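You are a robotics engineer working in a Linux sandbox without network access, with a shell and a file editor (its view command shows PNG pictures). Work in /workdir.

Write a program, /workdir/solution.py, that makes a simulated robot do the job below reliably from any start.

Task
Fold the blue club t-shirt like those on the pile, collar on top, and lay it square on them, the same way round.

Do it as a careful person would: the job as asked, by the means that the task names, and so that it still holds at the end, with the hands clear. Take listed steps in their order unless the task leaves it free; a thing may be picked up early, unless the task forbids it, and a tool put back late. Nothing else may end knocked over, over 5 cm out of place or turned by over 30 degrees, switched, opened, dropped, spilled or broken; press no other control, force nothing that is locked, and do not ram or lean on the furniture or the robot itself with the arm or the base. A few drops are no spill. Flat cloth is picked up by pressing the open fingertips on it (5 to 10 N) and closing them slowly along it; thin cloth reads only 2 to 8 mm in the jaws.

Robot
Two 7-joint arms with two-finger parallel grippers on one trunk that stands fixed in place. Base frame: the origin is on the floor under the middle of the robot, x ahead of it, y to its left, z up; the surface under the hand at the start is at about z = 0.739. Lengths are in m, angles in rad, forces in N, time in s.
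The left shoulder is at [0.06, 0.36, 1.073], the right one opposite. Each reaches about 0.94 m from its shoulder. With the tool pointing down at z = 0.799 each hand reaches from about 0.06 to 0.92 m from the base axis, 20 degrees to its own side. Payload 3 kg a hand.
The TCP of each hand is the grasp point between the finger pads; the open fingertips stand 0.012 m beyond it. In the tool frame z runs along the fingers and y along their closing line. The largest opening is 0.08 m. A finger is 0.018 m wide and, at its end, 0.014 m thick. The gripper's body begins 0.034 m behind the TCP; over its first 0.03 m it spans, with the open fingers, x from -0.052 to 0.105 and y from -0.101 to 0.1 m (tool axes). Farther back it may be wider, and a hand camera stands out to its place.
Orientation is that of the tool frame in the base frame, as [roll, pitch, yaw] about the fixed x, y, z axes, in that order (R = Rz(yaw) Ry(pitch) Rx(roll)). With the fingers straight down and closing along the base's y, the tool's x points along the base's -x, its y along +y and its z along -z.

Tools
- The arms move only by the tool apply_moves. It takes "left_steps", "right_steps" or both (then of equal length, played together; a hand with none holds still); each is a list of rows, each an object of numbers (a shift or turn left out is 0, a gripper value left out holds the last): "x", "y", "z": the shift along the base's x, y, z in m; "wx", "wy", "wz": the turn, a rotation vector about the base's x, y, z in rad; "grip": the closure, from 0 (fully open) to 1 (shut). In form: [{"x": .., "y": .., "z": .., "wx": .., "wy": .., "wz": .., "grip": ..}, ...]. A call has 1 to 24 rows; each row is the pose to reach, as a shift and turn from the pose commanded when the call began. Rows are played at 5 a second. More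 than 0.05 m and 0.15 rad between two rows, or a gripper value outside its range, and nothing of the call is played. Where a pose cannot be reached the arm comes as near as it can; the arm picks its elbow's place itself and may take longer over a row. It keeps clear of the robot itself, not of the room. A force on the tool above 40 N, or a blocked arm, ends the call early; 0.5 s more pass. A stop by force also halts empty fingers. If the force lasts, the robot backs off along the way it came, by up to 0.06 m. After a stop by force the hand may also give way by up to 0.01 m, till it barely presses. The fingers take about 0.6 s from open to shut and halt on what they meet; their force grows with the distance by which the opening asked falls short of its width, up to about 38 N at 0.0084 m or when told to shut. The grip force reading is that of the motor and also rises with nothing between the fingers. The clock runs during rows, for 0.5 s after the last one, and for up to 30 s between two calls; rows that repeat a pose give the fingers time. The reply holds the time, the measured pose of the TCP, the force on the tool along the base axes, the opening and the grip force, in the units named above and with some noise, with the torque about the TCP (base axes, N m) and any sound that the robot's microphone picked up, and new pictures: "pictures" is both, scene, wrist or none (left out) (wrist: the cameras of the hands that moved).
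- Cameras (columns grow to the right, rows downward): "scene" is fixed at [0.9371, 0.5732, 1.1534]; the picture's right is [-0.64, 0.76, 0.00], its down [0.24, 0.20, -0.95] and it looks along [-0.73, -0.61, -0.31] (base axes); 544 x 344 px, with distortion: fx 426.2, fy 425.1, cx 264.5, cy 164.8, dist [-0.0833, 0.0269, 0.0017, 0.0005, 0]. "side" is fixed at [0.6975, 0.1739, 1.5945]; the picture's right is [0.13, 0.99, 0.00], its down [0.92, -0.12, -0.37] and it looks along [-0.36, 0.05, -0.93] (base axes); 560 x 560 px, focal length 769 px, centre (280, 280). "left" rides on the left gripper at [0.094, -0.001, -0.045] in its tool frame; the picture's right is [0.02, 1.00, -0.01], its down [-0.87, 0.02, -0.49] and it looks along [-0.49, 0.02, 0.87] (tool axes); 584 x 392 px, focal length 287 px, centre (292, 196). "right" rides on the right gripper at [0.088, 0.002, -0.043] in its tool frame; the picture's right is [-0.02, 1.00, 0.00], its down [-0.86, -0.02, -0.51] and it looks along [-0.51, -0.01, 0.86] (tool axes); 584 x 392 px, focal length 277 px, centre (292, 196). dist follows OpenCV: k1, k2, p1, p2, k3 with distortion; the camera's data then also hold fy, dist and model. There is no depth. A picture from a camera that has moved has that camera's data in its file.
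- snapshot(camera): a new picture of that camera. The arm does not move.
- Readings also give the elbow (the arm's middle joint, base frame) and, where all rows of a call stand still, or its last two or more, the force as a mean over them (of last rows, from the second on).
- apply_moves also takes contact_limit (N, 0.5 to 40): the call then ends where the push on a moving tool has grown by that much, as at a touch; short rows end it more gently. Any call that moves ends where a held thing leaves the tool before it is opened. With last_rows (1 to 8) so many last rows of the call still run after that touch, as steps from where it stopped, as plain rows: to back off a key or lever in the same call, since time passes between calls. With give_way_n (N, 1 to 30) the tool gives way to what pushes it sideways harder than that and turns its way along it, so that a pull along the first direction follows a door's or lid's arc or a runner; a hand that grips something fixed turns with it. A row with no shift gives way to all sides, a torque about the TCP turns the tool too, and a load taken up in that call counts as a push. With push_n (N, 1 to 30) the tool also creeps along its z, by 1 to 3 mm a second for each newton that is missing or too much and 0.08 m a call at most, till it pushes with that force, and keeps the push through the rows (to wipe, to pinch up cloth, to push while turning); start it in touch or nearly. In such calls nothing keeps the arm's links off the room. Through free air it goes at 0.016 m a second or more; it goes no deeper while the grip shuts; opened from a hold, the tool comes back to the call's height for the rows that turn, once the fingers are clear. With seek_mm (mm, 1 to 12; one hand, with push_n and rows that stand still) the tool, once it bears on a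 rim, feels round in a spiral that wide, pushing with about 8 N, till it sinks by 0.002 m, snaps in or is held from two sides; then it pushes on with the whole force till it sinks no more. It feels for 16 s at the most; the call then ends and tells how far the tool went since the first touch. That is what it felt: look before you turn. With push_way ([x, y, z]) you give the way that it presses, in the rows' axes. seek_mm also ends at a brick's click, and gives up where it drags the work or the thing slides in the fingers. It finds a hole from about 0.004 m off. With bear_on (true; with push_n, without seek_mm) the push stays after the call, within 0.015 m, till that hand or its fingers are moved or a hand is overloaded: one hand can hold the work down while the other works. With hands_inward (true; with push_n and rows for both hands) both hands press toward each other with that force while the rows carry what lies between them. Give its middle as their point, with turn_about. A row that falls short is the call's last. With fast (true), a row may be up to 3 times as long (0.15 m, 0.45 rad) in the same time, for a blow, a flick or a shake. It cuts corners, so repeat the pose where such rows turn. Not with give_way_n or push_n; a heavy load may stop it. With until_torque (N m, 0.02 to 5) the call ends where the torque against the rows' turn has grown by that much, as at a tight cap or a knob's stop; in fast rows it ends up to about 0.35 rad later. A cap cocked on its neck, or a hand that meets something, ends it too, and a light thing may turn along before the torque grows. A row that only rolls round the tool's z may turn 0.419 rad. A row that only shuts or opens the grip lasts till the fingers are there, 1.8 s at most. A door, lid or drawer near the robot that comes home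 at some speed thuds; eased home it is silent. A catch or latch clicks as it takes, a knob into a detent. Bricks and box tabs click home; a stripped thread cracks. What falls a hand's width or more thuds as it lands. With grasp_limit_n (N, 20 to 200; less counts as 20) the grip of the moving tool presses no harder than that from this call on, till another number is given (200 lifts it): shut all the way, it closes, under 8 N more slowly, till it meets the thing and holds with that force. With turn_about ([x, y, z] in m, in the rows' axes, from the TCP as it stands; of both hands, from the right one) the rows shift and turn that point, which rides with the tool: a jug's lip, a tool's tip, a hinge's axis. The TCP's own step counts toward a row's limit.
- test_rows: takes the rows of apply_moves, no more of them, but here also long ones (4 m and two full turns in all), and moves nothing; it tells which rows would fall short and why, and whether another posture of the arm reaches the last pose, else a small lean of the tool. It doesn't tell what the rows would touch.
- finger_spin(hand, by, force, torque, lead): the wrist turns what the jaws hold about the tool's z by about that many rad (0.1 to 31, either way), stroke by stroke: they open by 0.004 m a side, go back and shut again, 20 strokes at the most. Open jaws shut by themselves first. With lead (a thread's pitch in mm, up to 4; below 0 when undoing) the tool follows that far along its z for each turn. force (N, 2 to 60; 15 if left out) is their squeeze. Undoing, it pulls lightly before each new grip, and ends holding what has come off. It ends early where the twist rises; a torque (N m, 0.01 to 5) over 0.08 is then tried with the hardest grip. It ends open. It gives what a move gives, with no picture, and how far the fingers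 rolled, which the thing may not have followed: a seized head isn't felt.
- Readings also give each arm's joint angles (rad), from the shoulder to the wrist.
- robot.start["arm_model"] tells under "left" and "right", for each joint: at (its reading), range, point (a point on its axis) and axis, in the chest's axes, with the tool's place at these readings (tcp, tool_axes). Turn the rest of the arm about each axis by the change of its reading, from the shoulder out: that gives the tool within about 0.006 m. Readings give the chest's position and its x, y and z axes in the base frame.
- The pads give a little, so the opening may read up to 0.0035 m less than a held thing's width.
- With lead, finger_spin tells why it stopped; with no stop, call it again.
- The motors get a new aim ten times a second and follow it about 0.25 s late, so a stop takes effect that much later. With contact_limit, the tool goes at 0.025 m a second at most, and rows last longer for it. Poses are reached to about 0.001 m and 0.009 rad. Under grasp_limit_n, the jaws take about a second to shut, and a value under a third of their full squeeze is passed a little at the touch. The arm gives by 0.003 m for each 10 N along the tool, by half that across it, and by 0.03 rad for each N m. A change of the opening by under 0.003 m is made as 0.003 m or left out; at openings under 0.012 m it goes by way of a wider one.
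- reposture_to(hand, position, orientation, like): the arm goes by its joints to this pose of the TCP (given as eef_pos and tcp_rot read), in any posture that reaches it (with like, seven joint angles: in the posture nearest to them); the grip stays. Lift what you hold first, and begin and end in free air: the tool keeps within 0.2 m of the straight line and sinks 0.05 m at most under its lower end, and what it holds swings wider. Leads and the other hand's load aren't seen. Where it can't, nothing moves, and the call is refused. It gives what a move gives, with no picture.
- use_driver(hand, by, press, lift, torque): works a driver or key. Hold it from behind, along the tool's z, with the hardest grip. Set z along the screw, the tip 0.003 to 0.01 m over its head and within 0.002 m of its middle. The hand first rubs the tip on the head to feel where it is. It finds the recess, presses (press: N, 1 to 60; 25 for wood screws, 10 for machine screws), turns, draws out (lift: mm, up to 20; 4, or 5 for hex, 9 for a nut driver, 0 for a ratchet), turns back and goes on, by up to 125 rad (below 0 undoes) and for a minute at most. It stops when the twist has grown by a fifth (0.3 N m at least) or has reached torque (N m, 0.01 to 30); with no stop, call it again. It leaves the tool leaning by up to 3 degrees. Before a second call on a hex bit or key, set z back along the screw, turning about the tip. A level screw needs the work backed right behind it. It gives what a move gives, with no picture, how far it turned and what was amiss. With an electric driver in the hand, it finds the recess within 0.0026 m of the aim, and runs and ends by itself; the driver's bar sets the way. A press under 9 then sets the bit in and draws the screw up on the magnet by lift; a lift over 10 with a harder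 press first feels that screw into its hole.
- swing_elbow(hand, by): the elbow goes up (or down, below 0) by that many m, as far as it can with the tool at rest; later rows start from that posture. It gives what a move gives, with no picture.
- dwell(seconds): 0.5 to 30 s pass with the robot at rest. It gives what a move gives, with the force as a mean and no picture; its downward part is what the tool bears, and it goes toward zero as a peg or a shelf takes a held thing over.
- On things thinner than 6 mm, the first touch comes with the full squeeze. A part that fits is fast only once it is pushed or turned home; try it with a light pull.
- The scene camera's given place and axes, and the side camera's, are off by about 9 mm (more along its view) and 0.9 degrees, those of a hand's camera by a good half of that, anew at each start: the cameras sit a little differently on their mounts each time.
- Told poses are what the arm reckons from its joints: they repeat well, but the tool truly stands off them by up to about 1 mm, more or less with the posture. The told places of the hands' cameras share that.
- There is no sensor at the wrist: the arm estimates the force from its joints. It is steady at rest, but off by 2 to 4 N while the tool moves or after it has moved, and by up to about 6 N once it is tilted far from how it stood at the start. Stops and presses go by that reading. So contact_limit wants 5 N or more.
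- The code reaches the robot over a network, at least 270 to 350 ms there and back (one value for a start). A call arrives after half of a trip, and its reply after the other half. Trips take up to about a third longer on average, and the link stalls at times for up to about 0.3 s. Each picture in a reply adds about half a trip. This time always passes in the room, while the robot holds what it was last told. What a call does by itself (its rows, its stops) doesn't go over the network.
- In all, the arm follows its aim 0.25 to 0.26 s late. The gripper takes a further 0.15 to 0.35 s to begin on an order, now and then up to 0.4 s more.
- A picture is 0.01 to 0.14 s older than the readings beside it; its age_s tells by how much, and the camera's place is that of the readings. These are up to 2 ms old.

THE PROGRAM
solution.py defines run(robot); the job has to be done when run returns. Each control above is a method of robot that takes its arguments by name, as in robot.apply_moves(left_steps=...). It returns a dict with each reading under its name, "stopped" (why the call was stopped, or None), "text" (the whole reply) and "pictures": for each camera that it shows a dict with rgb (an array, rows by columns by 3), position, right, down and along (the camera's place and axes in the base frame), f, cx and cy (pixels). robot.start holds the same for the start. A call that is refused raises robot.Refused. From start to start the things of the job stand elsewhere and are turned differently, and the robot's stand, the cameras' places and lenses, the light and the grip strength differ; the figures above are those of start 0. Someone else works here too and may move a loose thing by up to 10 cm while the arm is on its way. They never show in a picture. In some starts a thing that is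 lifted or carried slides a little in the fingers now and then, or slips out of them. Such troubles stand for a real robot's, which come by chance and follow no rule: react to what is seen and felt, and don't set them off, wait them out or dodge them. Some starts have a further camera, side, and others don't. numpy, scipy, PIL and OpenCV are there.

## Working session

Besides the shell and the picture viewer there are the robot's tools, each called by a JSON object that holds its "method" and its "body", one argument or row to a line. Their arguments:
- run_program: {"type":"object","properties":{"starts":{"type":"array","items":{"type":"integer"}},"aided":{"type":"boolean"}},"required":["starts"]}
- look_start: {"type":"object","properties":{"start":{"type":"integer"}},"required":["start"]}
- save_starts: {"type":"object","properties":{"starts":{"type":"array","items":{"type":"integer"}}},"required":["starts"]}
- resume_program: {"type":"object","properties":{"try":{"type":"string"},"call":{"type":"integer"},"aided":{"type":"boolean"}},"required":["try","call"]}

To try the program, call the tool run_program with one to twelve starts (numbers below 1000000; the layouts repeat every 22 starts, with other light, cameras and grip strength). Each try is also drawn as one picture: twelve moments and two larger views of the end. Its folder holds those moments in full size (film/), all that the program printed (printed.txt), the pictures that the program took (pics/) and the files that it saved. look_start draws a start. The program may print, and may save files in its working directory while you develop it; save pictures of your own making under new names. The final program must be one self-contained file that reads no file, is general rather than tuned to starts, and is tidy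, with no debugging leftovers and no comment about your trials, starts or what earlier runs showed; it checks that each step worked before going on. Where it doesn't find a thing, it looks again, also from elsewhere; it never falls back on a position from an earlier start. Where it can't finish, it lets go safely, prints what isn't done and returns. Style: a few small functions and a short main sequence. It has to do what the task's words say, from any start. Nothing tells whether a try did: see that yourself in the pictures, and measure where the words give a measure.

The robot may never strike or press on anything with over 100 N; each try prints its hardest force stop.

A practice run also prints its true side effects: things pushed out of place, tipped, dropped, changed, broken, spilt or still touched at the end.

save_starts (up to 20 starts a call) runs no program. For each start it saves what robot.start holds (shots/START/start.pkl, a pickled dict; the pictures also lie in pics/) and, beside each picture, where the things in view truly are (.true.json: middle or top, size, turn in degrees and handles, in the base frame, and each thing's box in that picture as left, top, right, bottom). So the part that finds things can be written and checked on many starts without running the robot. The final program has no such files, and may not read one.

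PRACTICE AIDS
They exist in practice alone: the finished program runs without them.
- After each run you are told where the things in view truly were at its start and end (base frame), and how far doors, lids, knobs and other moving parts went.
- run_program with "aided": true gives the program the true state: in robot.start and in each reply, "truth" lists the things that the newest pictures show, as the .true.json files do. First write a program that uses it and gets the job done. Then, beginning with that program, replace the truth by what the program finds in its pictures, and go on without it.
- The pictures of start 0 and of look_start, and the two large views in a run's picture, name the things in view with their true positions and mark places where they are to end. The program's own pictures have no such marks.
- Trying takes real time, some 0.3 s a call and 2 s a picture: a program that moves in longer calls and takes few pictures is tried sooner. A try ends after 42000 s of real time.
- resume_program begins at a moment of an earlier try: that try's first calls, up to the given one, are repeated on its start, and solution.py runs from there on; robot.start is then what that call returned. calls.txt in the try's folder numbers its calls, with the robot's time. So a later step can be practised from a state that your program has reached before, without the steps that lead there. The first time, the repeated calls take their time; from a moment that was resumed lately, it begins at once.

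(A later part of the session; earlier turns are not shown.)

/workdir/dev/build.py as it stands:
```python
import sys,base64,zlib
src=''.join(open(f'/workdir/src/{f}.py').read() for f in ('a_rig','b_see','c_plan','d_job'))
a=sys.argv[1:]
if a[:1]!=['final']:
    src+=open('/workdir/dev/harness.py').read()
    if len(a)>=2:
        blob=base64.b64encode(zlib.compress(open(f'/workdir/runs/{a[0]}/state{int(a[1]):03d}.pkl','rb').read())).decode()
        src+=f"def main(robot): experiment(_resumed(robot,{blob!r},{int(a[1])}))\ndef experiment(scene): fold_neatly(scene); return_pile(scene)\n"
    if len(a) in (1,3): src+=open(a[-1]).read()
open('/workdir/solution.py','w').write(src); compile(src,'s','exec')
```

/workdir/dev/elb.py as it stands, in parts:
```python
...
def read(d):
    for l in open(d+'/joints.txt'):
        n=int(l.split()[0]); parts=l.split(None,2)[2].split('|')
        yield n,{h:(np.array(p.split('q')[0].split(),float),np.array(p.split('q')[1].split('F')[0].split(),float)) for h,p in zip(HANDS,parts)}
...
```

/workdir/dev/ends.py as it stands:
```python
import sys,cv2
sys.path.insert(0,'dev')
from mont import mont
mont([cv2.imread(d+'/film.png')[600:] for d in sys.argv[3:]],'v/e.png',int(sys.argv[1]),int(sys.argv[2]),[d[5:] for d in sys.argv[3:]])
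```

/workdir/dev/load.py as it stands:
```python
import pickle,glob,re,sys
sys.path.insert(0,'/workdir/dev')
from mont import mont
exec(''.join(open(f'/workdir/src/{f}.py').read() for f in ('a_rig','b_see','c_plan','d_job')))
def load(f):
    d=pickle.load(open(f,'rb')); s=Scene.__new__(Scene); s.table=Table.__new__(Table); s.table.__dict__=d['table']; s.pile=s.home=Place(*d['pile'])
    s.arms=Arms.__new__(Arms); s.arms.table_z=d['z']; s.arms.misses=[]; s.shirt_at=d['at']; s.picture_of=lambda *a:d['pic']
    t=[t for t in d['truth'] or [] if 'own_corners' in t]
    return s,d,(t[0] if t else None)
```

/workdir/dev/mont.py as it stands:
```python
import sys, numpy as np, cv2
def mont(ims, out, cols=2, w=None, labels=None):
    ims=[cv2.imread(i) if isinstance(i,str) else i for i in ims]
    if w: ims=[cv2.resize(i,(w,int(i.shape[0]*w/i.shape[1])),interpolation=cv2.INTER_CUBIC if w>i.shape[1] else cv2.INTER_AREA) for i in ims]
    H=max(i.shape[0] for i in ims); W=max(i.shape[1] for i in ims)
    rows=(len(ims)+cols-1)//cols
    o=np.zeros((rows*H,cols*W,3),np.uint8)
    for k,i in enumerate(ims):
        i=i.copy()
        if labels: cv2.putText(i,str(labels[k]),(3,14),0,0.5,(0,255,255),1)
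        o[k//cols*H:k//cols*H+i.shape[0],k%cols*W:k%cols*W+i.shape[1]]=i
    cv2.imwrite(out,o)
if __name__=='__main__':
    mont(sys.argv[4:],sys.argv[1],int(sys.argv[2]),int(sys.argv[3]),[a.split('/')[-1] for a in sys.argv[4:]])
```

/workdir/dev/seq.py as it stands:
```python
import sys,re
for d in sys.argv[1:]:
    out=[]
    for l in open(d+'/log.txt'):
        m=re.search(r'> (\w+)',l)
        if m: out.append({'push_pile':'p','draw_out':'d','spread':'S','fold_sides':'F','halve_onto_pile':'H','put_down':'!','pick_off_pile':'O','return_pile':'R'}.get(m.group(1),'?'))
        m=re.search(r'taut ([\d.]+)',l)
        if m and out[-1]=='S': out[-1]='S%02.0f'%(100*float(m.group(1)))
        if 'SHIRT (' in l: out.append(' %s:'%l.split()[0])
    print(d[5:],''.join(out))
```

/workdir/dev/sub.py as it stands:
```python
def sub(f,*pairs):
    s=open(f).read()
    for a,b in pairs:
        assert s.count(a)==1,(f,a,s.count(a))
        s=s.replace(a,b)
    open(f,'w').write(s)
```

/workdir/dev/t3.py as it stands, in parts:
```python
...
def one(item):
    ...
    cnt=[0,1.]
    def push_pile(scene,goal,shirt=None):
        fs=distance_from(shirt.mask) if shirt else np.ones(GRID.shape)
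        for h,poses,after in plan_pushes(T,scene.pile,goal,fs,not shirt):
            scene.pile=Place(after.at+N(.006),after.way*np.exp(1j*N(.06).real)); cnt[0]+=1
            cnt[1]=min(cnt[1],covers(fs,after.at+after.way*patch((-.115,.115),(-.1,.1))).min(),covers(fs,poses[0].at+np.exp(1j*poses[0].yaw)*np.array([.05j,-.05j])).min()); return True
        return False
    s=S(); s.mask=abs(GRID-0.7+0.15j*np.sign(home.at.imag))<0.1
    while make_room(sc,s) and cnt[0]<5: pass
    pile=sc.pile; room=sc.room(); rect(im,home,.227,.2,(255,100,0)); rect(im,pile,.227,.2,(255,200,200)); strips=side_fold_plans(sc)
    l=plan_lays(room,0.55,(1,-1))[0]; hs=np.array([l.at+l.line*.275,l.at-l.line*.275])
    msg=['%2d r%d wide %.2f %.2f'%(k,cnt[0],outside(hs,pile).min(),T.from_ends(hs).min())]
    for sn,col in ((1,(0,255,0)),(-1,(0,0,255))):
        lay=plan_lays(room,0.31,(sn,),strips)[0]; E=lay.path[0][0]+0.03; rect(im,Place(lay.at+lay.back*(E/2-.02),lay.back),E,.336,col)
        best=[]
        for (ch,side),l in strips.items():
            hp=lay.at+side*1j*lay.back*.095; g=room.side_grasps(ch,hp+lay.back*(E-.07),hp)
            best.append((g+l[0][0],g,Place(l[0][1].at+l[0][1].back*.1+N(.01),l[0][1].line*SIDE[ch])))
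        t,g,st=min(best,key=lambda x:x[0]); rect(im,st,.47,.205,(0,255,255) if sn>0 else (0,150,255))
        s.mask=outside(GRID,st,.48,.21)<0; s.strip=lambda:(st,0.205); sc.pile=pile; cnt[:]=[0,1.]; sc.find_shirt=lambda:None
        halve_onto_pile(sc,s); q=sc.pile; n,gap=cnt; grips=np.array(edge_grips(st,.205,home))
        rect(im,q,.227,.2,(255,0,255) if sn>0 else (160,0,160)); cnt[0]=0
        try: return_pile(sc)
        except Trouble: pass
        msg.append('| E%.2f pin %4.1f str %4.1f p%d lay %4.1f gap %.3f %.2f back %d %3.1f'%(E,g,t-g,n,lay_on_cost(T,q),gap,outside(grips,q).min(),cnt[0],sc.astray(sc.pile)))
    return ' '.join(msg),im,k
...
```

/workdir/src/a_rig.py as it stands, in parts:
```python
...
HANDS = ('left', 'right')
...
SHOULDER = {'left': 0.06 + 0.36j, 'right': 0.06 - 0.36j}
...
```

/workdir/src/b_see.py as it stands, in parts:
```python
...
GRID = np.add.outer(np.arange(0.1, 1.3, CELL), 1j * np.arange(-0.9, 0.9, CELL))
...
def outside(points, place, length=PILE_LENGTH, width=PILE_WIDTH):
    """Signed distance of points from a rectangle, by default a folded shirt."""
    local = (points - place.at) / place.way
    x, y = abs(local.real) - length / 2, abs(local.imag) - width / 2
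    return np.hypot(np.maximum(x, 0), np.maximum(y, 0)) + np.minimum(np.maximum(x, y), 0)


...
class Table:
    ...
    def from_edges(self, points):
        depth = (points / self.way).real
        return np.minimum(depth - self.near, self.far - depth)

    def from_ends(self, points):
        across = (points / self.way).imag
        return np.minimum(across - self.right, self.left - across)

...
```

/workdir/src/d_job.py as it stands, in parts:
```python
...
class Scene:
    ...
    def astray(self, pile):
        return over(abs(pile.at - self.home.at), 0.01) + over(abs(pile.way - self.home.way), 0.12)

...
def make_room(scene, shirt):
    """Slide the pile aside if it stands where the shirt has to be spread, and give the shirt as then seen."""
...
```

```bash
cd /workdir && kill -- -$(cat /tmp/bash_jobs.1000/1dd5f99277f3/pid); python3 - <<'EOF'
exec(open('dev/sub.py').read())
sub('dev/t3.py',("    while make_room(sc,s) and cnt[0]<5: pass\n","    sc.find_shirt=lambda:None; make_room(sc,s)\n"),
("'%2d r%d wide %.2f %.2f'%(k,cnt[0],outside(hs,pile).min(),T.from_ends(hs).min())","'%2d r%d near %.2f'%(k,cnt[0],T.near/T.way.real)"),
("back %d %3.1f'%(E,","back %d %3.1f R%.2f ov%.2f'%(E,"),("cnt[0],sc.astray(sc.pile)))","cnt[0],sc.astray(sc.pile),max(abs(g_-SHOULDER[h]) for g_,h in zip(grips,HANDS)),-T.from_edges(GRID[s.mask]).min()))"))
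EOF
time timeout 500 python3 dev/t3.py 2>&1 | cut -c1-200
```

```text
 0 r1 near 0.31 | E0.47 pin  4.8 str  5.6 p1 lay  1.0 gap 0.043 0.19 back 2 1.1 R0.74 ov-0.04 | E0.47 pin  4.9 str  5.6 p1 lay  1.8 gap 0.048 0.19 back 1 0.5 R0.73 ov-0.04
 1 r0 near 0.28 | E0.47 pin  2.1 str 12.2 p2 lay  6.4 gap 0.049 0.16 back 2 2.2 R0.66 ov-0.04 | E0.47 pin  4.9 str 12.2 p2 lay  6.0 gap 0.039 0.16 back 2 0.1 R0.66 ov-0.05
 2 r0 near 0.33 | E0.47 pin  3.4 str  9.8 p1 lay  2.7 gap 0.042 0.21 back 1 1.7 R0.72 ov-0.00 | E0.47 pin  4.9 str  7.8 p1 lay  3.4 gap 0.050 0.20 back 1 1.7 R0.71 ov-0.01
 3 r0 near 0.37 | E0.47 pin  5.3 str 11.3 p2 lay  1.8 gap 0.044 0.23 back 2 1.8 R0.77 ov0.01 | E0.47 pin  4.9 str  9.5 p1 lay  2.7 gap 0.024 0.23 back 1 0.3 R0.78 ov-0.00
 4 r0 near 0.29 | E0.31 pin  0.8 str  7.8 p3 lay  1.9 gap 0.029 0.20 back 2 0.8 R0.72 ov-0.02 | E0.47 pin  3.2 str  7.8 p3 lay  1.9 gap 0.038 0.18 back 2 1.3 R0.72 ov-0.03
 5 r0 near 0.34 | E0.47 pin  2.7 str 11.4 p2 lay  6.1 gap 0.058 0.20 back 2 1.0 R0.74 ov0.00 | E0.47 pin  4.9 str  9.8 p2 lay  3.2 gap 0.063 0.18 back 2 1.4 R0.74 ov-0.01
 6 r1 near 0.50 | E0.31 pin  4.7 str 28.0 p2 lay  4.1 gap 0.016 0.24 back 1 1.5 R0.81 ov0.03 | E0.31 pin  7.3 str 28.0 p1 lay  5.4 gap 0.031 0.24 back 1 0.1 R0.82 ov0.02
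 7 r1 near 0.36 | E0.47 pin  4.1 str 10.2 p1 lay  1.5 gap 0.040 0.22 back 1 0.4 R0.79 ov-0.02 | E0.47 pin  4.9 str  8.5 p1 lay  2.0 gap 0.038 0.22 back 1 2.0 R0.79 ov-0.02
 8 r1 near 0.28 | E0.47 pin  4.8 str  6.0 p1 lay  1.6 gap 0.054 0.19 back 2 1.4 R0.71 ov-0.05 | E0.47 pin  4.9 str  6.0 p1 lay  1.8 gap 0.049 0.20 back 2 1.7 R0.73 ov-0.07
 9 r1 near 0.27 | E0.47 pin  4.8 str  5.5 p1 lay  1.0 gap 0.051 0.20 back 2 1.2 R0.73 ov-0.04 | E0.47 pin  4.9 str  5.5 p1 lay  1.3 gap 0.048 0.20 back 1 1.7 R0.74 ov-0.05
10 r0 near 0.39 | E0.47 pin  5.4 str 13.2 p1 lay  4.3 gap 0.056 0.25 back 1 1.2 R0.79 ov-0.01 | E0.47 pin  3.2 str 13.2 p1 lay  2.1 gap 0.050 0.23 back 1 2.1 R0.78 ov-0.00
11 r1 near 0.53 | E0.31 pin  6.2 str 35.5 p2 lay  5.9 gap 0.030 0.25 back 2 0.3 R0.81 ov0.05 | E0.31 pin  9.9 str 35.5 p3 lay 10.1 gap 0.012 0.25 back 2 1.7 R0.84 ov0.00
12 r0 near 0.36 | E0.47 pin  3.9 str 11.4 p1 lay  1.9 gap 0.058 0.24 back 1 1.5 R0.77 ov0.00 | E0.47 pin  3.0 str 11.4 p1 lay  1.9 gap 0.055 0.23 back 1 0.1 R0.75 ov0.02
13 r0 near 0.29 | E0.47 pin  5.3 str 10.5 p1 lay  1.7 gap 0.050 0.21 back 1 0.6 R0.73 ov-0.04 | E0.47 pin  4.9 str  8.0 p2 lay  2.6 gap 0.033 0.16 back 1 0.2 R0.70 ov-0.02
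14 r1 near 0.35 | E0.47 pin  3.9 str 12.3 p1 lay  1.6 gap 0.051 0.23 back 2 1.8 R0.75 ov-0.00 | E0.47 pin  3.4 str  9.5 p1 lay  1.5 gap 0.044 0.22 back 2 0.4 R0.76 ov-0.01
15 r0 near 0.28 | E0.47 pin  2.1 str  9.2 p3 lay  2.8 gap 0.037 0.19 back 1 0.7 R0.71 ov-0.06 | E0.47 pin  4.9 str  9.2 p1 lay  3.3 gap 0.047 0.20 back 1 1.0 R0.70 ov-0.04
16 r1 near 0.31 | E0.47 pin  4.8 str  6.3 p1 lay  1.2 gap 0.050 0.21 back 2 0.4 R0.75 ov-0.03 | E0.47 pin  4.9 str  6.3 p1 lay  1.1 gap 0.046 0.22 back 2 0.4 R0.77 ov-0.04
17 r2 near 0.35 | E0.47 pin  3.9 str  9.3 p1 lay  1.4 gap 0.047 0.24 back 2 1.0 R0.75 ov-0.00 | E0.47 pin  4.9 str  6.8 p1 lay  1.0 gap 0.058 0.23 back 2 1.1 R0.77 ov-0.02
18 r1 near 0.27 | E0.47 pin  2.1 str  7.0 p2 lay  3.7 gap 0.052 0.20 back 2 1.4 R0.73 ov-0.06 | E0.47 pin  4.9 str  7.0 p2 lay  2.1 gap 0.038 0.20 back 2 0.1 R0.72 ov-0.06
19 r0 near 0.52 | E0.31 pin 15.5 str 33.4 p3 lay  7.3 gap 0.032 0.25 back 2 2.6 R0.81 ov0.04 | E0.31 pin  7.3 str 33.4 p3 lay  4.1 gap -0.002 0.21 back 2 0.0 R0.80 ov0.04
20 r0 near 0.36 | E0.47 pin  3.7 str 14.5 p2 lay  6.7 gap 0.036 0.21 back 2 1.0 R0.72 ov0.00 | E0.47 pin  4.9 str 12.9 p2 lay  5.4 gap 0.049 0.20 back 2 0.4 R0.71 ov0.02
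21 r1 near 0.34 | E0.47 pin  2.7 str 10.4 p1 lay  2.2 gap 0.021 0.21 back 2 0.5 R0.77 ov-0.01 | E0.47 pin  4.9 str  8.5 p1 lay  1.9 gap 0.026 0.22 back 2 0.1 R0.76 ov-0.01
24 r1 near 0.27 | E0.47 pin  2.1 str  7.9 p1 lay  3.0 gap 0.046 0.22 back 2 0.3 R0.71 ov-0.05 | E0.47 pin  4.9 str  7.9 p1 lay  3.1 gap 0.044 0.22 back 1 1.2 R0.72 ov-0.05
real	2m33.301s
user	4m20.663s
sys	0m2.001s
```

```bash
cd /workdir && python3 dev/build.py; nproc; uptime
```

```text
2
 11:09:21 up 11:02,  0 users,  load average: 6.10, 7.16, 4.49
```

{"method": "run_program", "body": {
  "starts": [6,11,19,22,24,31,32,35,37,39,40,43],
  "aided": true
}}

```text
start 6: the program ran to its end; ended at 949 s after 349 calls; force stops 0; side effects: club pile was pushed out of place; picture: runs/039_start6/film.png
truly, at the start (base frame, m): blue club t-shirt middle [0.717, -0.053, 0.766], its own corners (two of the hem, then the upper outer ends) [[0.651, -0.007, 0.738], [0.696, -0.076, 0.741], [0.675, -0.129, 0.737], [0.697, 0.05, 0.737]], the middle of its top edge [0.801, -0.112, 0.745], 18% lying open; folded club t-shirt middle [0.68, -0.377, 0.767], turned -79.0 degrees; folded club t-shirt middle [0.692, -0.383, 0.746], turned -82.0 degrees
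truly, at the end (base frame, m): blue club t-shirt middle [0.712, 0.113, 0.746], its own corners (two of the hem, then the upper outer ends) [[0.808, -0.098, 0.738], [0.903, 0.161, 0.749], [0.676, 0.293, 0.746], [0.575, -0.026, 0.737]], the middle of its top edge [0.583, 0.216, 0.752], 59% lying open; folded club t-shirt middle [0.689, -0.495, 0.767], turned -86.0 degrees; folded club t-shirt middle [0.704, -0.491, 0.746], turned -86.0 degrees

start 11: the program ran to its end; ended at 626 s after 235 calls; force stops 0; side effects: none; picture: runs/039_start11/film.png
truly, at the start (base frame, m): blue club t-shirt middle [0.856, -0.018, 0.772], its own corners (two of the hem, then the upper outer ends) [[0.793, 0.031, 0.744], [0.834, -0.04, 0.747], [0.811, -0.092, 0.743], [0.841, 0.086, 0.743]], the middle of its top edge [0.937, -0.08, 0.752], 18% lying open; folded club t-shirt middle [0.676, -0.295, 0.773], turned -80.0 degrees; folded club t-shirt middle [0.688, -0.298, 0.753], turned -82.0 degrees
truly, at the end (base frame, m): blue club t-shirt middle [0.67, -0.299, 0.799], its own corners (two of the hem, then the upper outer ends) [[0.769, -0.169, 0.78], [0.732, -0.371, 0.785], [0.732, -0.315, 0.791], [0.707, -0.298, 0.795]], the middle of its top edge [0.789, -0.284, 0.785], 30% lying open; folded club t-shirt middle [0.671, -0.285, 0.773], turned -81.0 degrees

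start 19: the program ran to its end; ended at 879 s after 344 calls; force stops 0; side effects: none; picture: runs/039_start19/film.png
truly, at the start (base frame, m): blue club t-shirt middle [0.81, -0.019, 0.779], its own corners (two of the hem, then the upper outer ends) [[0.758, 0.041, 0.751], [0.785, -0.037, 0.754], [0.752, -0.083, 0.75], [0.814, 0.086, 0.75]], the middle of its top edge [0.878, -0.095, 0.759], 18% lying open; folded club t-shirt middle [0.735, -0.458, 0.78], turned -100.0 degrees; folded club t-shirt middle [0.745, -0.466, 0.76], turned -103.0 degrees
truly, at the end (base frame, m): blue club t-shirt middle [0.725, -0.482, 0.806], its own corners (two of the hem, then the upper outer ends) [[0.812, -0.404, 0.804], [0.775, -0.585, 0.752], [0.759, -0.481, 0.795], [0.791, -0.526, 0.819]], the middle of its top edge [0.841, -0.5, 0.791], 30% lying open

start 22: the program ran to its end; ended at 672 s after 237 calls; force stops 0; side effects: none; picture: runs/039_start22/film.png
truly, at the start (base frame, m): blue club t-shirt middle [0.632, 0.034, 0.777], its own corners (two of the hem, then the upper outer ends) [[0.557, 0.005, 0.749], [0.64, 0.004, 0.752], [0.672, -0.043, 0.748], [0.535, 0.074, 0.748]], the middle of its top edge [0.727, 0.072, 0.757], 18% lying open; folded club t-shirt middle [0.759, -0.252, 0.778], turned -92.0 degrees; folded club t-shirt middle [0.77, -0.264, 0.758], turned -94.0 degrees
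truly, at the end (base frame, m): blue club t-shirt middle [0.749, -0.256, 0.803], its own corners (two of the hem, then the upper outer ends) [[0.834, -0.187, 0.791], [0.837, -0.339, 0.792], [0.793, -0.25, 0.805], [0.819, -0.285, 0.808]], the middle of its top edge [0.872, -0.273, 0.783], 29% lying open

start 24: the program ran to its end; ended at 1124 s after 421 calls; force stops 1, the hardest at 40 N; side effects: club pile was pushed out of place; picture: runs/039_start24/film.png
truly, at the start (base frame, m): blue club t-shirt middle [0.73, 0.012, 0.774], its own corners (two of the hem, then the upper outer ends) [[0.81, 0.004, 0.745], [0.737, 0.042, 0.748], [0.728, 0.098, 0.745], [0.8, -0.067, 0.745]], the middle of its top edge [0.629, 0.019, 0.753], 17% lying open; folded club t-shirt middle [0.682, 0.404, 0.775], turned 78.0 degrees; folded club t-shirt middle [0.674, 0.412, 0.754], turned 75.0 degrees
truly, at the end (base frame, m): blue club t-shirt middle [0.549, -0.122, 0.755], its own corners (two of the hem, then the upper outer ends) [[0.718, -0.264, 0.746], [0.743, -0.268, 0.745], [0.417, -0.077, 0.754], [0.479, -0.056, 0.746]], the middle of its top edge [0.403, 0.026, 0.745], 46% lying open; folded club t-shirt middle [0.575, 0.49, 0.775], turned 86.0 degrees; folded club t-shirt middle [0.569, 0.498, 0.754], turned 86.0 degrees

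start 31: the program ran to its end; ended at 935 s after 353 calls; force stops 0; side effects: club pile was pushed out of place; picture: runs/039_start31/film.png
truly, at the start (base frame, m): blue club t-shirt middle [0.443, -0.029, 0.777], its own corners (two of the hem, then the upper outer ends) [[0.381, 0.023, 0.748], [0.42, -0.05, 0.751], [0.395, -0.101, 0.748], [0.431, 0.076, 0.748]], the middle of its top edge [0.521, -0.093, 0.756], 18% lying open; folded club t-shirt middle [0.561, -0.336, 0.778], turned -101.0 degrees; folded club t-shirt middle [0.568, -0.353, 0.757], turned -104.0 degrees
truly, at the end (base frame, m): blue club t-shirt middle [0.601, 0.12, 0.755], its own corners (two of the hem, then the upper outer ends) [[0.387, -0.021, 0.748], [0.49, -0.104, 0.748], [0.658, 0.257, 0.755], [0.715, 0.157, 0.748]], the middle of its top edge [0.765, 0.256, 0.748], 53% lying open; folded club t-shirt middle [0.532, -0.496, 0.778], turned -103.0 degrees; folded club t-shirt middle [0.545, -0.505, 0.757], turned -103.0 degrees

start 32: the program ran to its end; ended at 1037 s after 383 calls; force stops 0; side effects: none; picture: runs/039_start32/film.png
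truly, at the start (base frame, m): blue club t-shirt middle [0.581, 0.071, 0.78], its own corners (two of the hem, then the upper outer ends) [[0.51, 0.11, 0.751], [0.563, 0.046, 0.754], [0.548, -0.009, 0.751], [0.548, 0.171, 0.751]], the middle of its top edge [0.671, 0.024, 0.759], 18% lying open; folded club t-shirt middle [0.658, -0.474, 0.781], turned -55.0 degrees; folded club t-shirt middle [0.671, -0.473, 0.76], turned -58.0 degrees
truly, at the end (base frame, m): blue club t-shirt middle [0.683, -0.46, 0.804], its own corners (two of the hem, then the upper outer ends) [[0.744, -0.355, 0.796], [0.789, -0.474, 0.804], [0.717, -0.386, 0.805], [0.757, -0.451, 0.802]], the middle of its top edge [0.793, -0.403, 0.788], 28% lying open; folded club t-shirt middle [0.679, -0.458, 0.781], turned -55.0 degrees; folded club t-shirt middle [0.693, -0.451, 0.76], turned -60.0 degrees

start 35: the program ran to its end; ended at 628 s after 228 calls; force stops 0; side effects: none; picture: runs/039_start35/film.png
truly, at the start (base frame, m): blue club t-shirt middle [0.581, -0.019, 0.77], its own corners (two of the hem, then the upper outer ends) [[0.501, -0.023, 0.742], [0.579, -0.049, 0.745], [0.596, -0.104, 0.741], [0.501, 0.049, 0.741]], the middle of its top edge [0.683, -0.011, 0.75], 18% lying open; folded club t-shirt middle [0.533, -0.449, 0.771], turned -116.0 degrees; folded club t-shirt middle [0.539, -0.456, 0.751], turned -119.0 degrees
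truly, at the end (base frame, m): blue club t-shirt middle [0.526, -0.438, 0.797], its own corners (two of the hem, then the upper outer ends) [[0.64, -0.392, 0.783], [0.556, -0.539, 0.784], [0.603, -0.446, 0.806], [0.582, -0.474, 0.788]], the middle of its top edge [0.636, -0.495, 0.777], 29% lying open; folded club t-shirt middle [0.523, -0.44, 0.771], turned -116.0 degrees; folded club t-shirt middle [0.531, -0.446, 0.751], turned -119.0 degrees

start 37: the program ran to its end; ended at 1064 s after 386 calls; force stops 0; side effects: none; picture: runs/039_start37/film.png
truly, at the start (base frame, m): blue club t-shirt middle [0.572, -0.038, 0.776], its own corners (two of the hem, then the upper outer ends) [[0.492, -0.048, 0.747], [0.572, -0.069, 0.75], [0.593, -0.121, 0.747], [0.486, 0.024, 0.747]], the middle of its top edge [0.672, -0.023, 0.755], 18% lying open; folded club t-shirt middle [0.627, -0.499, 0.777], turned -116.0 degrees; folded club t-shirt middle [0.632, -0.505, 0.756], turned -118.0 degrees
truly, at the end (base frame, m): blue club t-shirt middle [0.596, 0.115, 0.753], its own corners (two of the hem, then the upper outer ends) [[0.387, -0.026, 0.747], [0.457, -0.099, 0.747], [0.657, 0.244, 0.756], [0.725, 0.15, 0.747]], the middle of its top edge [0.751, 0.247, 0.748], 53% lying open; folded club t-shirt middle [0.633, -0.501, 0.777], turned -90.0 degrees; folded club t-shirt middle [0.646, -0.501, 0.756], turned -91.0 degrees

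start 39: the program ran to its end; ended at 1116 s after 409 calls; force stops 1, the hardest at 40 N; side effects: club pile was pushed out of place; picture: runs/039_start39/film.png
truly, at the start (base frame, m): blue club t-shirt middle [0.649, 0.1, 0.769], its own corners (two of the hem, then the upper outer ends) [[0.569, 0.092, 0.74], [0.649, 0.069, 0.743], [0.668, 0.016, 0.74], [0.567, 0.165, 0.74]], the middle of its top edge [0.751, 0.111, 0.748], 18% lying open; folded club t-shirt middle [0.714, -0.299, 0.77], turned -71.0 degrees; folded club t-shirt middle [0.728, -0.298, 0.749], turned -73.0 degrees
truly, at the end (base frame, m): blue club t-shirt middle [0.598, -0.163, 0.794], its own corners (two of the hem, then the upper outer ends) [[0.698, -0.086, 0.786], [0.694, -0.232, 0.784], [0.664, -0.131, 0.788], [0.651, -0.193, 0.799]], the middle of its top edge [0.714, -0.141, 0.782], 28% lying open

start 40: the program ran to its end; ended at 771 s after 276 calls; force stops 0; side effects: none; picture: runs/039_start40/film.png
truly, at the start (base frame, m): blue club t-shirt middle [0.561, -0.061, 0.776], its own corners (two of the hem, then the upper outer ends) [[0.481, -0.069, 0.747], [0.56, -0.092, 0.75], [0.579, -0.145, 0.747], [0.477, 0.003, 0.747]], the middle of its top edge [0.662, -0.049, 0.755], 18% lying open; folded club t-shirt middle [0.505, -0.353, 0.777], turned -78.0 degrees; folded club t-shirt middle [0.519, -0.352, 0.756], turned -80.0 degrees
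truly, at the end (base frame, m): blue club t-shirt middle [0.505, -0.352, 0.8], its own corners (two of the hem, then the upper outer ends) [[0.593, -0.245, 0.796], [0.615, -0.398, 0.794], [0.559, -0.319, 0.806], [0.579, -0.348, 0.793]], the middle of its top edge [0.629, -0.357, 0.787], 30% lying open; folded club t-shirt middle [0.505, -0.354, 0.777], turned -81.0 degrees; folded club t-shirt middle [0.511, -0.349, 0.756], turned -82.0 degrees

start 43: the program ran to its end; ended at 1106 s after 411 calls; force stops 0; side effects: club pile was pushed out of place; picture: runs/039_start43/film.png
truly, at the start (base frame, m): blue club t-shirt middle [0.823, -0.007, 0.765], its own corners (two of the hem, then the upper outer ends) [[0.902, -0.022, 0.737], [0.832, 0.022, 0.74], [0.829, 0.079, 0.737], [0.884, -0.092, 0.737]], the middle of its top edge [0.722, 0.011, 0.745], 18% lying open; folded club t-shirt middle [0.714, 0.4, 0.767], turned 113.0 degrees; folded club t-shirt middle [0.701, 0.396, 0.746], turned 110.0 degrees
truly, at the end (base frame, m): blue club t-shirt middle [0.691, -0.002, 0.741], its own corners (two of the hem, then the upper outer ends) [[0.468, -0.158, 0.748], [0.456, 0.172, 0.74], [0.801, 0.266, 0.744], [0.81, -0.27, 0.748]], the middle of its top edge [0.707, -0.01, 0.754], 72% lying open; folded club t-shirt middle [0.609, 0.482, 0.767], turned 78.0 degrees; folded club t-shirt middle [0.605, 0.48, 0.746], turned 78.0 degrees
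```

```bash
cd /workdir && cat > dev/rep.sh <<'EOF'
cd /workdir; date; python3 dev/seq.py runs/$1* | cut -c5-420; python3 dev/t8.py runs/$1* | cut -c10-; grep -H STACK runs/$1*/log.txt | sed -E 's/runs\/..._start//; s/\/log.txt:/ /; s/ +[0-9]+s +/ /' | cut -c1-150; grep -HE "stopped|REFUSED|Error|again|is not" runs/$1*/log.txt | grep -v "wall limit" | sed -E 's/runs\/..._start//; s/\/log.txt:/ /; s/ +[0-9]+s +[0-9]+w//' | cut -c1-130 | head -20
EOF
bash dev/rep.sh 039
```

```text
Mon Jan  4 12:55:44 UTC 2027
start11  27:p 42:d 58:d 74:S51 95:S31 113:S31 133:S31 152:F 176:Hp 191:Rpp
start19  27:d 43:d 59:d 75:S36 100:S55 125:S! 145:S! 165:d 181:S!d 205:S55 230:S31 249:F 273:Hpp 299:Rpp
start22  28:p 43:d 59:d 75:S51 99:S49 119:S31 138:S31 157:F 178:Hp 194:Rpp
start24  27:p 41:d 57:S31 76:d 92:S51 112:S39 135:SS31 161:S32 179:F 200:Hppp 236:Od 284:p 299:d 315:d 331:d 347:S55 367:S51 387:S31 406:F
start31  28:p 42:d 58:d 74:d 91:d 107:d 123:d 140:S50 164:S32 184:S30 204:d 220:d 236:d 252:S55 276:S51 297:S31 317:S31 336:F
start32  27:d 43:d 59:d 75:d 91:d 107:S55 131:S38 155:S55 185:S51 211:S31 230:F 252:Hp 267:Rppppppppp
start35  27:d 43:d 59:d 75:d 92:d 108:S50 129:S31 148:F 169:Hp 184:Rpp
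start37  27:d 43:d 59:d 75:d 91:d 107:S50 127:S31 146:S31 166:F 187:Hp 202:Od 251:p 266:d 283:S55 308:S44 330:S31 350:S31 370:F
start39  27:p 41:p 56:d 72:d 88:d 104:S55 128:S31 147:S43 170:S31 189:S31 208:S31 227:S31 246:S31 265:d 281:d 297:S55 319:S49 340:S31 359:F 380:Hp 395:
start40  27:p 41:d 57:d 73:d 89:d 105:S55 128:S51 149:S31 168:S31 187:F 207:Hpp 233:Rpp
start43  28:p 42:d 58:d 74:d 90:d 106:d 122:S55 150:S34 170:S33 189:S! 209:S42 232:S32 250:F 271:Hpp 297:Od 344:p 359:d 375:S55 395:S51
start6  28:p 42:d 58:d 74:d 90:d 106:S55 129:S51 150:S31 170:S31 190:F 215:S50 239:S38 263:S51 290:S39 314:S31 333:S31
11    176 back  -30 -104   97 |  -97  101 | -105   90 | hem  -69    8 ptp 0.207 len -0.353 0.107 fill 0.89 True
19    273 back  -30  -93  103 |  -87  110 |  -92  100 | hem  -69   83 ptp 0.203 len -0.372 0.098 fill 0.88 True
22    178 back  -40 -107  100 | -101   99 | -104   88 | hem  -89   44 ptp 0.208 len -0.367 0.115 fill 0.92 True
24    200 back  -60  -98   94 |  -91  110 |  -96  112 | hem  -31   59 ptp 0.211 len -0.380 0.111 fill 0.92 True
32    252 back  135 -102   95 |  -82  104 |  -90  103 | hem  -53   31 ptp 0.206 len -0.377 0.110 fill 0.89 True
35    169 back  130  -98   92 |  -85  107 |  -96  117 | hem  -55   72 ptp 0.215 len -0.391 0.096 fill 0.86 True
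37    187 back  130  -97  113 |  -90  117 |  -97  113 | hem  -73   87 ptp 0.214 len -0.365 0.114 fill 0.94 True
39    380 back  -40 -102   94 |  -75  110 |  -97  113 | hem  -52   45 ptp 0.217 len -0.378 0.111 fill 0.86 True
40    207 back  130 -108  105 |  -88  114 |  -89  114 | hem  -75   60 ptp 0.226 len -0.365 0.118 fill 0.87 True
43    271 back   40 -107  100 | -103  106 | -112   99 | hem  -70   27 ptp 0.219 len -0.368 0.107 fill 0.92 True
6     215 back  -30 -106   81 |  -72   83 |  -92   69 | hem  -53  -22 ptp 0.192 len -0.360 0.107 fill 0.78 False
11 208 2946w STACK True -0.128 0.125 -0.124 0.108 W [0.208 0.221 0.231 0.220] fill 0.879 [P[(0.024,-0.007) 7]] [0.083]
11 234 3152w STACK True -0.131 0.120 -0.127 0.105 W [0.211 0.222 0.231 0.220] fill 0.883 [P[(0.024,-0.008) 6]] [0.084]
19 316 4796w STACK True -0.123 0.125 -0.127 0.102 W [0.213 0.222 0.225 0.214] fill 0.913 [P[(0.037,-0.004) -1]] [0.085]
19 343 5075w STACK True -0.123 0.126 -0.122 0.108 W [0.213 0.223 0.224 0.215] fill 0.908 [P[(0.037,0.001) -0]] [0.085]
22 210 3619w STACK True -0.120 0.126 -0.121 0.108 W [0.191 0.204 0.222 0.226] fill 0.880 [P[(0.024,-0.009) -1]] [0.078]
22 236 3868w STACK True -0.123 0.125 -0.117 0.111 W [0.191 0.205 0.224 0.225] fill 0.880 [P[(0.022,-0.006) 0]] [0.078]
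24 252 4011w STACK False -0.120 0.142 -0.109 0.111 W [0.191 0.200 0.213 0.206] fill 0.872 [P[(0.030,-0.003) 6]] [0.076]
32 283 4793w STACK True -0.124 0.132 -0.118 0.108 W [0.180 0.196 0.215 0.224] fill 0.872 [P[(0.029,-0.006) -0]] [0.075]
35 200 3812w STACK True -0.123 0.133 -0.105 0.115 W [0.189 0.204 0.219 0.211] fill 0.881 [P[(0.041,-0.010) 1]] [0.082]
35 227 4195w STACK True -0.129 0.129 -0.105 0.115 W [0.191 0.207 0.220 0.210] fill 0.885 [P[(0.036,-0.010) 0]] [0.082]
37 219 3898w STACK False -0.118 0.131 -0.123 0.118 W [0.203 0.215 0.237 0.240] fill 0.875 [P[(0.024,-0.005) -1]] [0.076]
40 249 4108w STACK True -0.120 0.130 -0.116 0.118 W [0.200 0.215 0.223 0.234] fill 0.885 [P[(0.016,-0.014) -4]] [0.084]
40 275 4385w STACK False -0.126 0.126 -0.104 0.129 W [0.198 0.216 0.228 0.231] fill 0.882 [P[(0.014,-0.009) -0]] [0.084]
43 313 5062w STACK False -0.119 0.135 -0.115 0.135 W [0.204 0.227 0.242 0.248] fill 0.866 [P[(0.031,-0.008) 3]] [0.076]
19 137 Trying again: the fingertips met nothing
19 157 Trying again: the fingertips met nothing
19 193    stopped: stopped in row 1 (left hand): the held thing left the tool; the commanded pose is now the measured one
19 198 Trying again: stopped in row 1 (left hand): the held thing left the tool; the commanded pose is now the measured one
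24 353    stopped: stopped in row 6 (right hand): the force on the tool passed its limit at 40 N (the readings are from after the 
39 303    stopped: stopped in row 5 (left hand): the force on the tool passed its limit at 40 N (the readings are from after the s
43 201 Trying again: the fingertips met nothing
```

```bash
cd /workdir && python3 dev/looks.py 5 300 0.18 runs/039_start11/look233* runs/039_start19/look342* runs/039_start22/look235* runs/039_start24/look251* runs/039_start32/look282* runs/039_start35/look226* runs/039_start37/look218* runs/039_start40/look274* runs/039_start43/look312*; cp v/m.png v/m1.png; python3 dev/ends.py 3 520 runs/039_start{11,19,22,32,35,40}
```

```text
(no output)
```

View /workdir/v/m1.png

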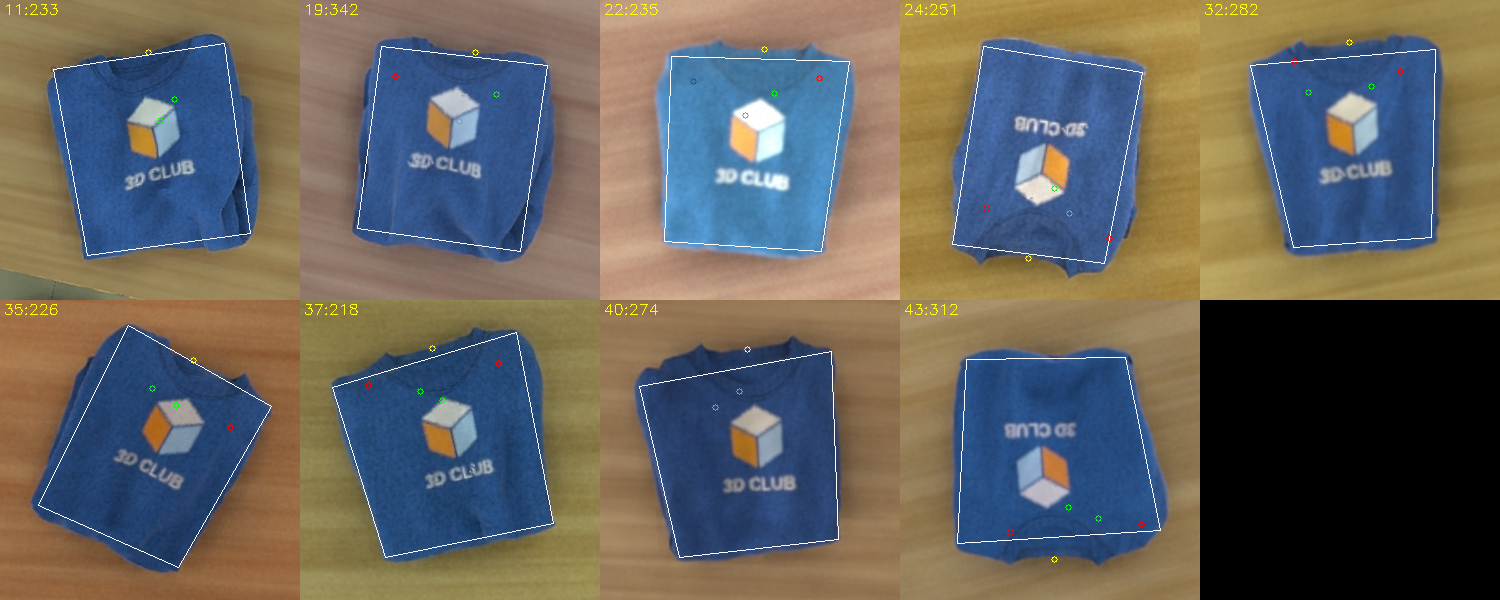

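View /workdir/v/e.png

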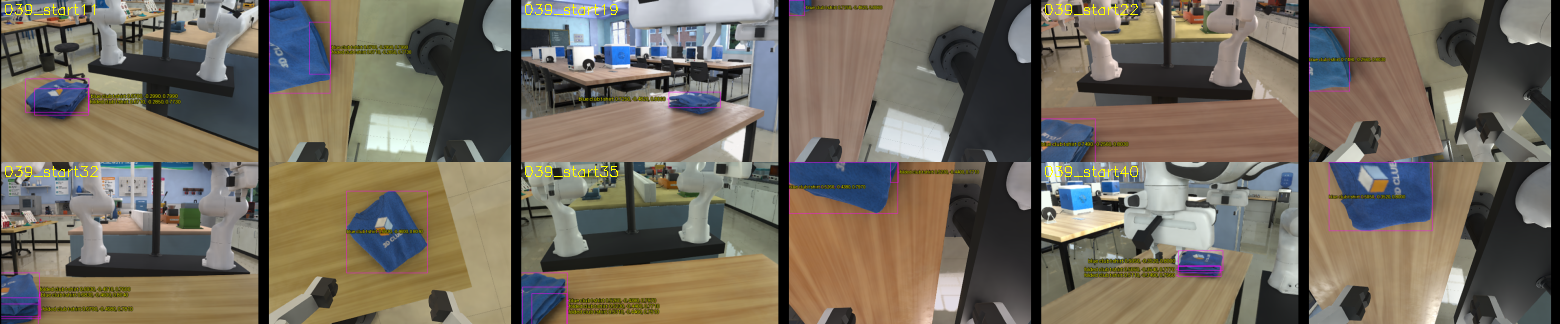

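```bash
cd /workdir && c(){ grep -v "PILE\|^.*  = " | sed -E 's/ +[0-9]+s +[0-9]+w//' | cut -c1-${1:-200}; }; j(){ awk -v a=$2 -v b=$3 '$1>=a&&$1<=b{print $1,"L",$3,$4,$5,"F",$15,$16,$17,"w",$19,"| R",$21,$22,$23,"F",$33,$34,$35,"w",$37}' runs/039_start$1/joints.txt; }; grep -E "^137 .*pinch|^157 .*pinch" runs/039_start19/log.txt | c; j 19 129 137; grep -E "^201 .*pinch" runs/039_start43/log.txt | c; j 43 193 196;  j 43 201 201; grep -E "^35[345] .*pinch" runs/039_start24/log.txt | c; j 24 351 354; grep -E "^30[345] .*pinch" runs/039_start39/log.txt | c; j 39 301 304; sed -n '/^283/,$p' runs/039_start32/log.txt | grep -E "PILE|stop|astray" | cut -c1-90; grep -m1 PILE runs/039_start32/log.txt
```

```text
137   pinch {l:[(0.927,0.170) 0.025 -3.333 0.600] r:[(0.626,-0.106) 0.025 0.709 -0.120]} {l:[39.600 0.100] r:[39.400 0.100]} [0.002 0.000]
157   pinch {l:[(0.933,0.179) 0.025 -3.328 0.600] r:[(0.624,-0.106) 0.025 0.713 -0.120]} {l:[39.600 0.000] r:[39.600 0.200]} [0.005 0.000]
129 L 0.927 0.171 0.774 F -2 0 -2 w 39.6 | R 0.626 -0.106 0.774 F 1 -0 -0 w 39.6
130 L 0.932 0.170 0.769 F -2 1 -1 w 39.6 | R 0.628 -0.104 0.765 F -1 0 7 w 39.6
131 L 0.932 0.170 0.768 F -2 1 0 w 39.6 | R 0.628 -0.104 0.765 F -1 1 8 w 39.6
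132 L 0.932 0.170 0.768 F -2 1 -0 w 39.6 | R 0.628 -0.104 0.765 F -1 1 8 w 39.4
133 L 0.932 0.170 0.768 F -2 1 -0 w 39.6 | R 0.628 -0.104 0.765 F -1 1 8 w 39.4
134 L 0.932 0.170 0.767 F -1 1 1 w 39.6 | R 0.628 -0.104 0.765 F -1 1 8 w 39.6
135 L 0.932 0.170 0.767 F -1 1 1 w 39.6 | R 0.628 -0.104 0.765 F -1 0 8 w 39.6
136 L 0.932 0.169 0.767 F -1 2 2 w 39.4 | R 0.628 -0.104 0.765 F -1 0 8 w 39.4
137 L 0.932 0.169 0.767 F -1 1 2 w 39.6 | R 0.628 -0.104 0.765 F -1 0 8 w 39.4
201   pinch {l:[(0.799,-0.131) 0.025 -3.777 0.600] r:[(0.468,-0.314) 0.025 0.464 -0.120]} {l:[40.000 0.100] r:[40.100 0.300]} [0.005 0.001]
193 L 0.800 -0.131 0.761 F -2 2 2 w 40.0 | R 0.467 -0.314 0.762 F -1 2 0 w 40.0
194 L 0.801 -0.132 0.759 F -2 1 1 w 40.0 | R 0.469 -0.313 0.752 F -1 0 4 w 40.0
195 L 0.801 -0.132 0.758 F -4 2 1 w 40.0 | R 0.469 -0.313 0.752 F -1 1 6 w 40.0
196 L 0.801 -0.132 0.758 F -4 1 2 w 40.0 | R 0.470 -0.313 0.751 F -2 0 9 w 40.0
201 L 0.801 -0.132 0.756 F -1 3 2 w 40.0 | R 0.470 -0.313 0.751 F -2 0 8 w 40.1
354   pinch {l:[(0.691,0.059) 0.025 -1.885 -0.120] r:[(0.530,-0.436) 0.025 1.257 -0.120]} {l:[3.500 43.700] r:[4.800 5.700]} [0.015 0.013]
351 L 0.691 0.059 0.769 F 1 0 1 w 39.6 | R 0.530 -0.436 0.769 F 0 0 2 w 40.0
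352 L 0.691 0.057 0.759 F -1 0 8 w 39.7 | R 0.530 -0.435 0.757 F -3 3 8 w 40.1
353 L 0.692 0.057 0.759 F 0 -2 1 w 3.5 | R 0.529 -0.434 0.757 F -2 2 0 w 4.8
354 L 0.691 0.057 0.773 F -0 -1 -2 w 3.5 | R 0.530 -0.435 0.771 F -1 -1 0 w 4.8
304   pinch {l:[(0.505,0.512) 0.025 -1.400 -0.120] r:[(0.591,0.010) 0.025 1.741 -0.120]} {l:[3.500 43.500] r:[3.500 43.100]} [0.013 0.015]
301 L 0.505 0.512 0.764 F -1 -1 0 w 40.0 | R 0.591 0.010 0.764 F -0 -2 -1 w 39.8
302 L 0.506 0.510 0.752 F -2 -0 7 w 40.3 | R 0.592 0.013 0.754 F -0 -2 8 w 39.5
303 L 0.505 0.511 0.752 F 0 2 -2 w 15.8 | R 0.593 0.014 0.754 F 0 0 -0 w 15.8
304 L 0.506 0.511 0.766 F -0 0 -2 w 3.5 | R 0.592 0.013 0.768 F -2 -1 -2 w 3.5
295   767s 4999w PILE P[(0.704,-0.435) 32] true [P[(0.700,-0.436) 33] P[(0.713,-0.433) 29]
307   804s 5155w PILE P[(0.620,-0.315) 26] true [P[(0.618,-0.314) 26] P[(0.631,-0.306) 23]
318   838s 5289w PILE P[(0.697,-0.451) 30] true [P[(0.693,-0.452) 30] P[(0.706,-0.443) 26]
329   872s 5422w PILE P[(0.614,-0.344) 41] true [P[(0.612,-0.345) 41] P[(0.623,-0.338) 37]
340   905s 5523w PILE P[(0.692,-0.451) 29] true [P[(0.689,-0.451) 29] P[(0.702,-0.442) 25]
351   941s 5665w PILE P[(0.612,-0.347) 40] true [P[(0.609,-0.348) 40] P[(0.621,-0.341) 36]
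362   972s 5781w PILE P[(0.689,-0.457) 28] true [P[(0.685,-0.458) 29] P[(0.699,-0.447) 24]
373  1006s 5921w PILE P[(0.603,-0.353) 39] true [P[(0.601,-0.355) 39] P[(0.614,-0.349) 34]
    _rp(s); print('astray',s.astray(s.pile)); s.stacked_neatly()
    if scene.astray(scene.pile) < 6 or not push_pile(scene, scene.astray):
 21    42s   31w PILE P[(0.654,-0.476) 33] true [P[(0.658,-0.474) 35] P[(0.671,-0.473) 32]] z 0.750
```

```bash
cd /workdir && f(){ for n in ${@:2}; do ls runs/039_start$1/look$(printf %03d $n)_shirt.pkl; done; }; python3 dev/looks.py 8 200 0.36 $(f 31 58 74 91 107 123 140 164 184) $(f 39 128 147 170 189 208 227 246 265) $(f 43 58 74 90 106 150 170 209 232) $(f 6 170 190 215 239 263 290) $(f 32 131 155)
```

```text
(no output)
```

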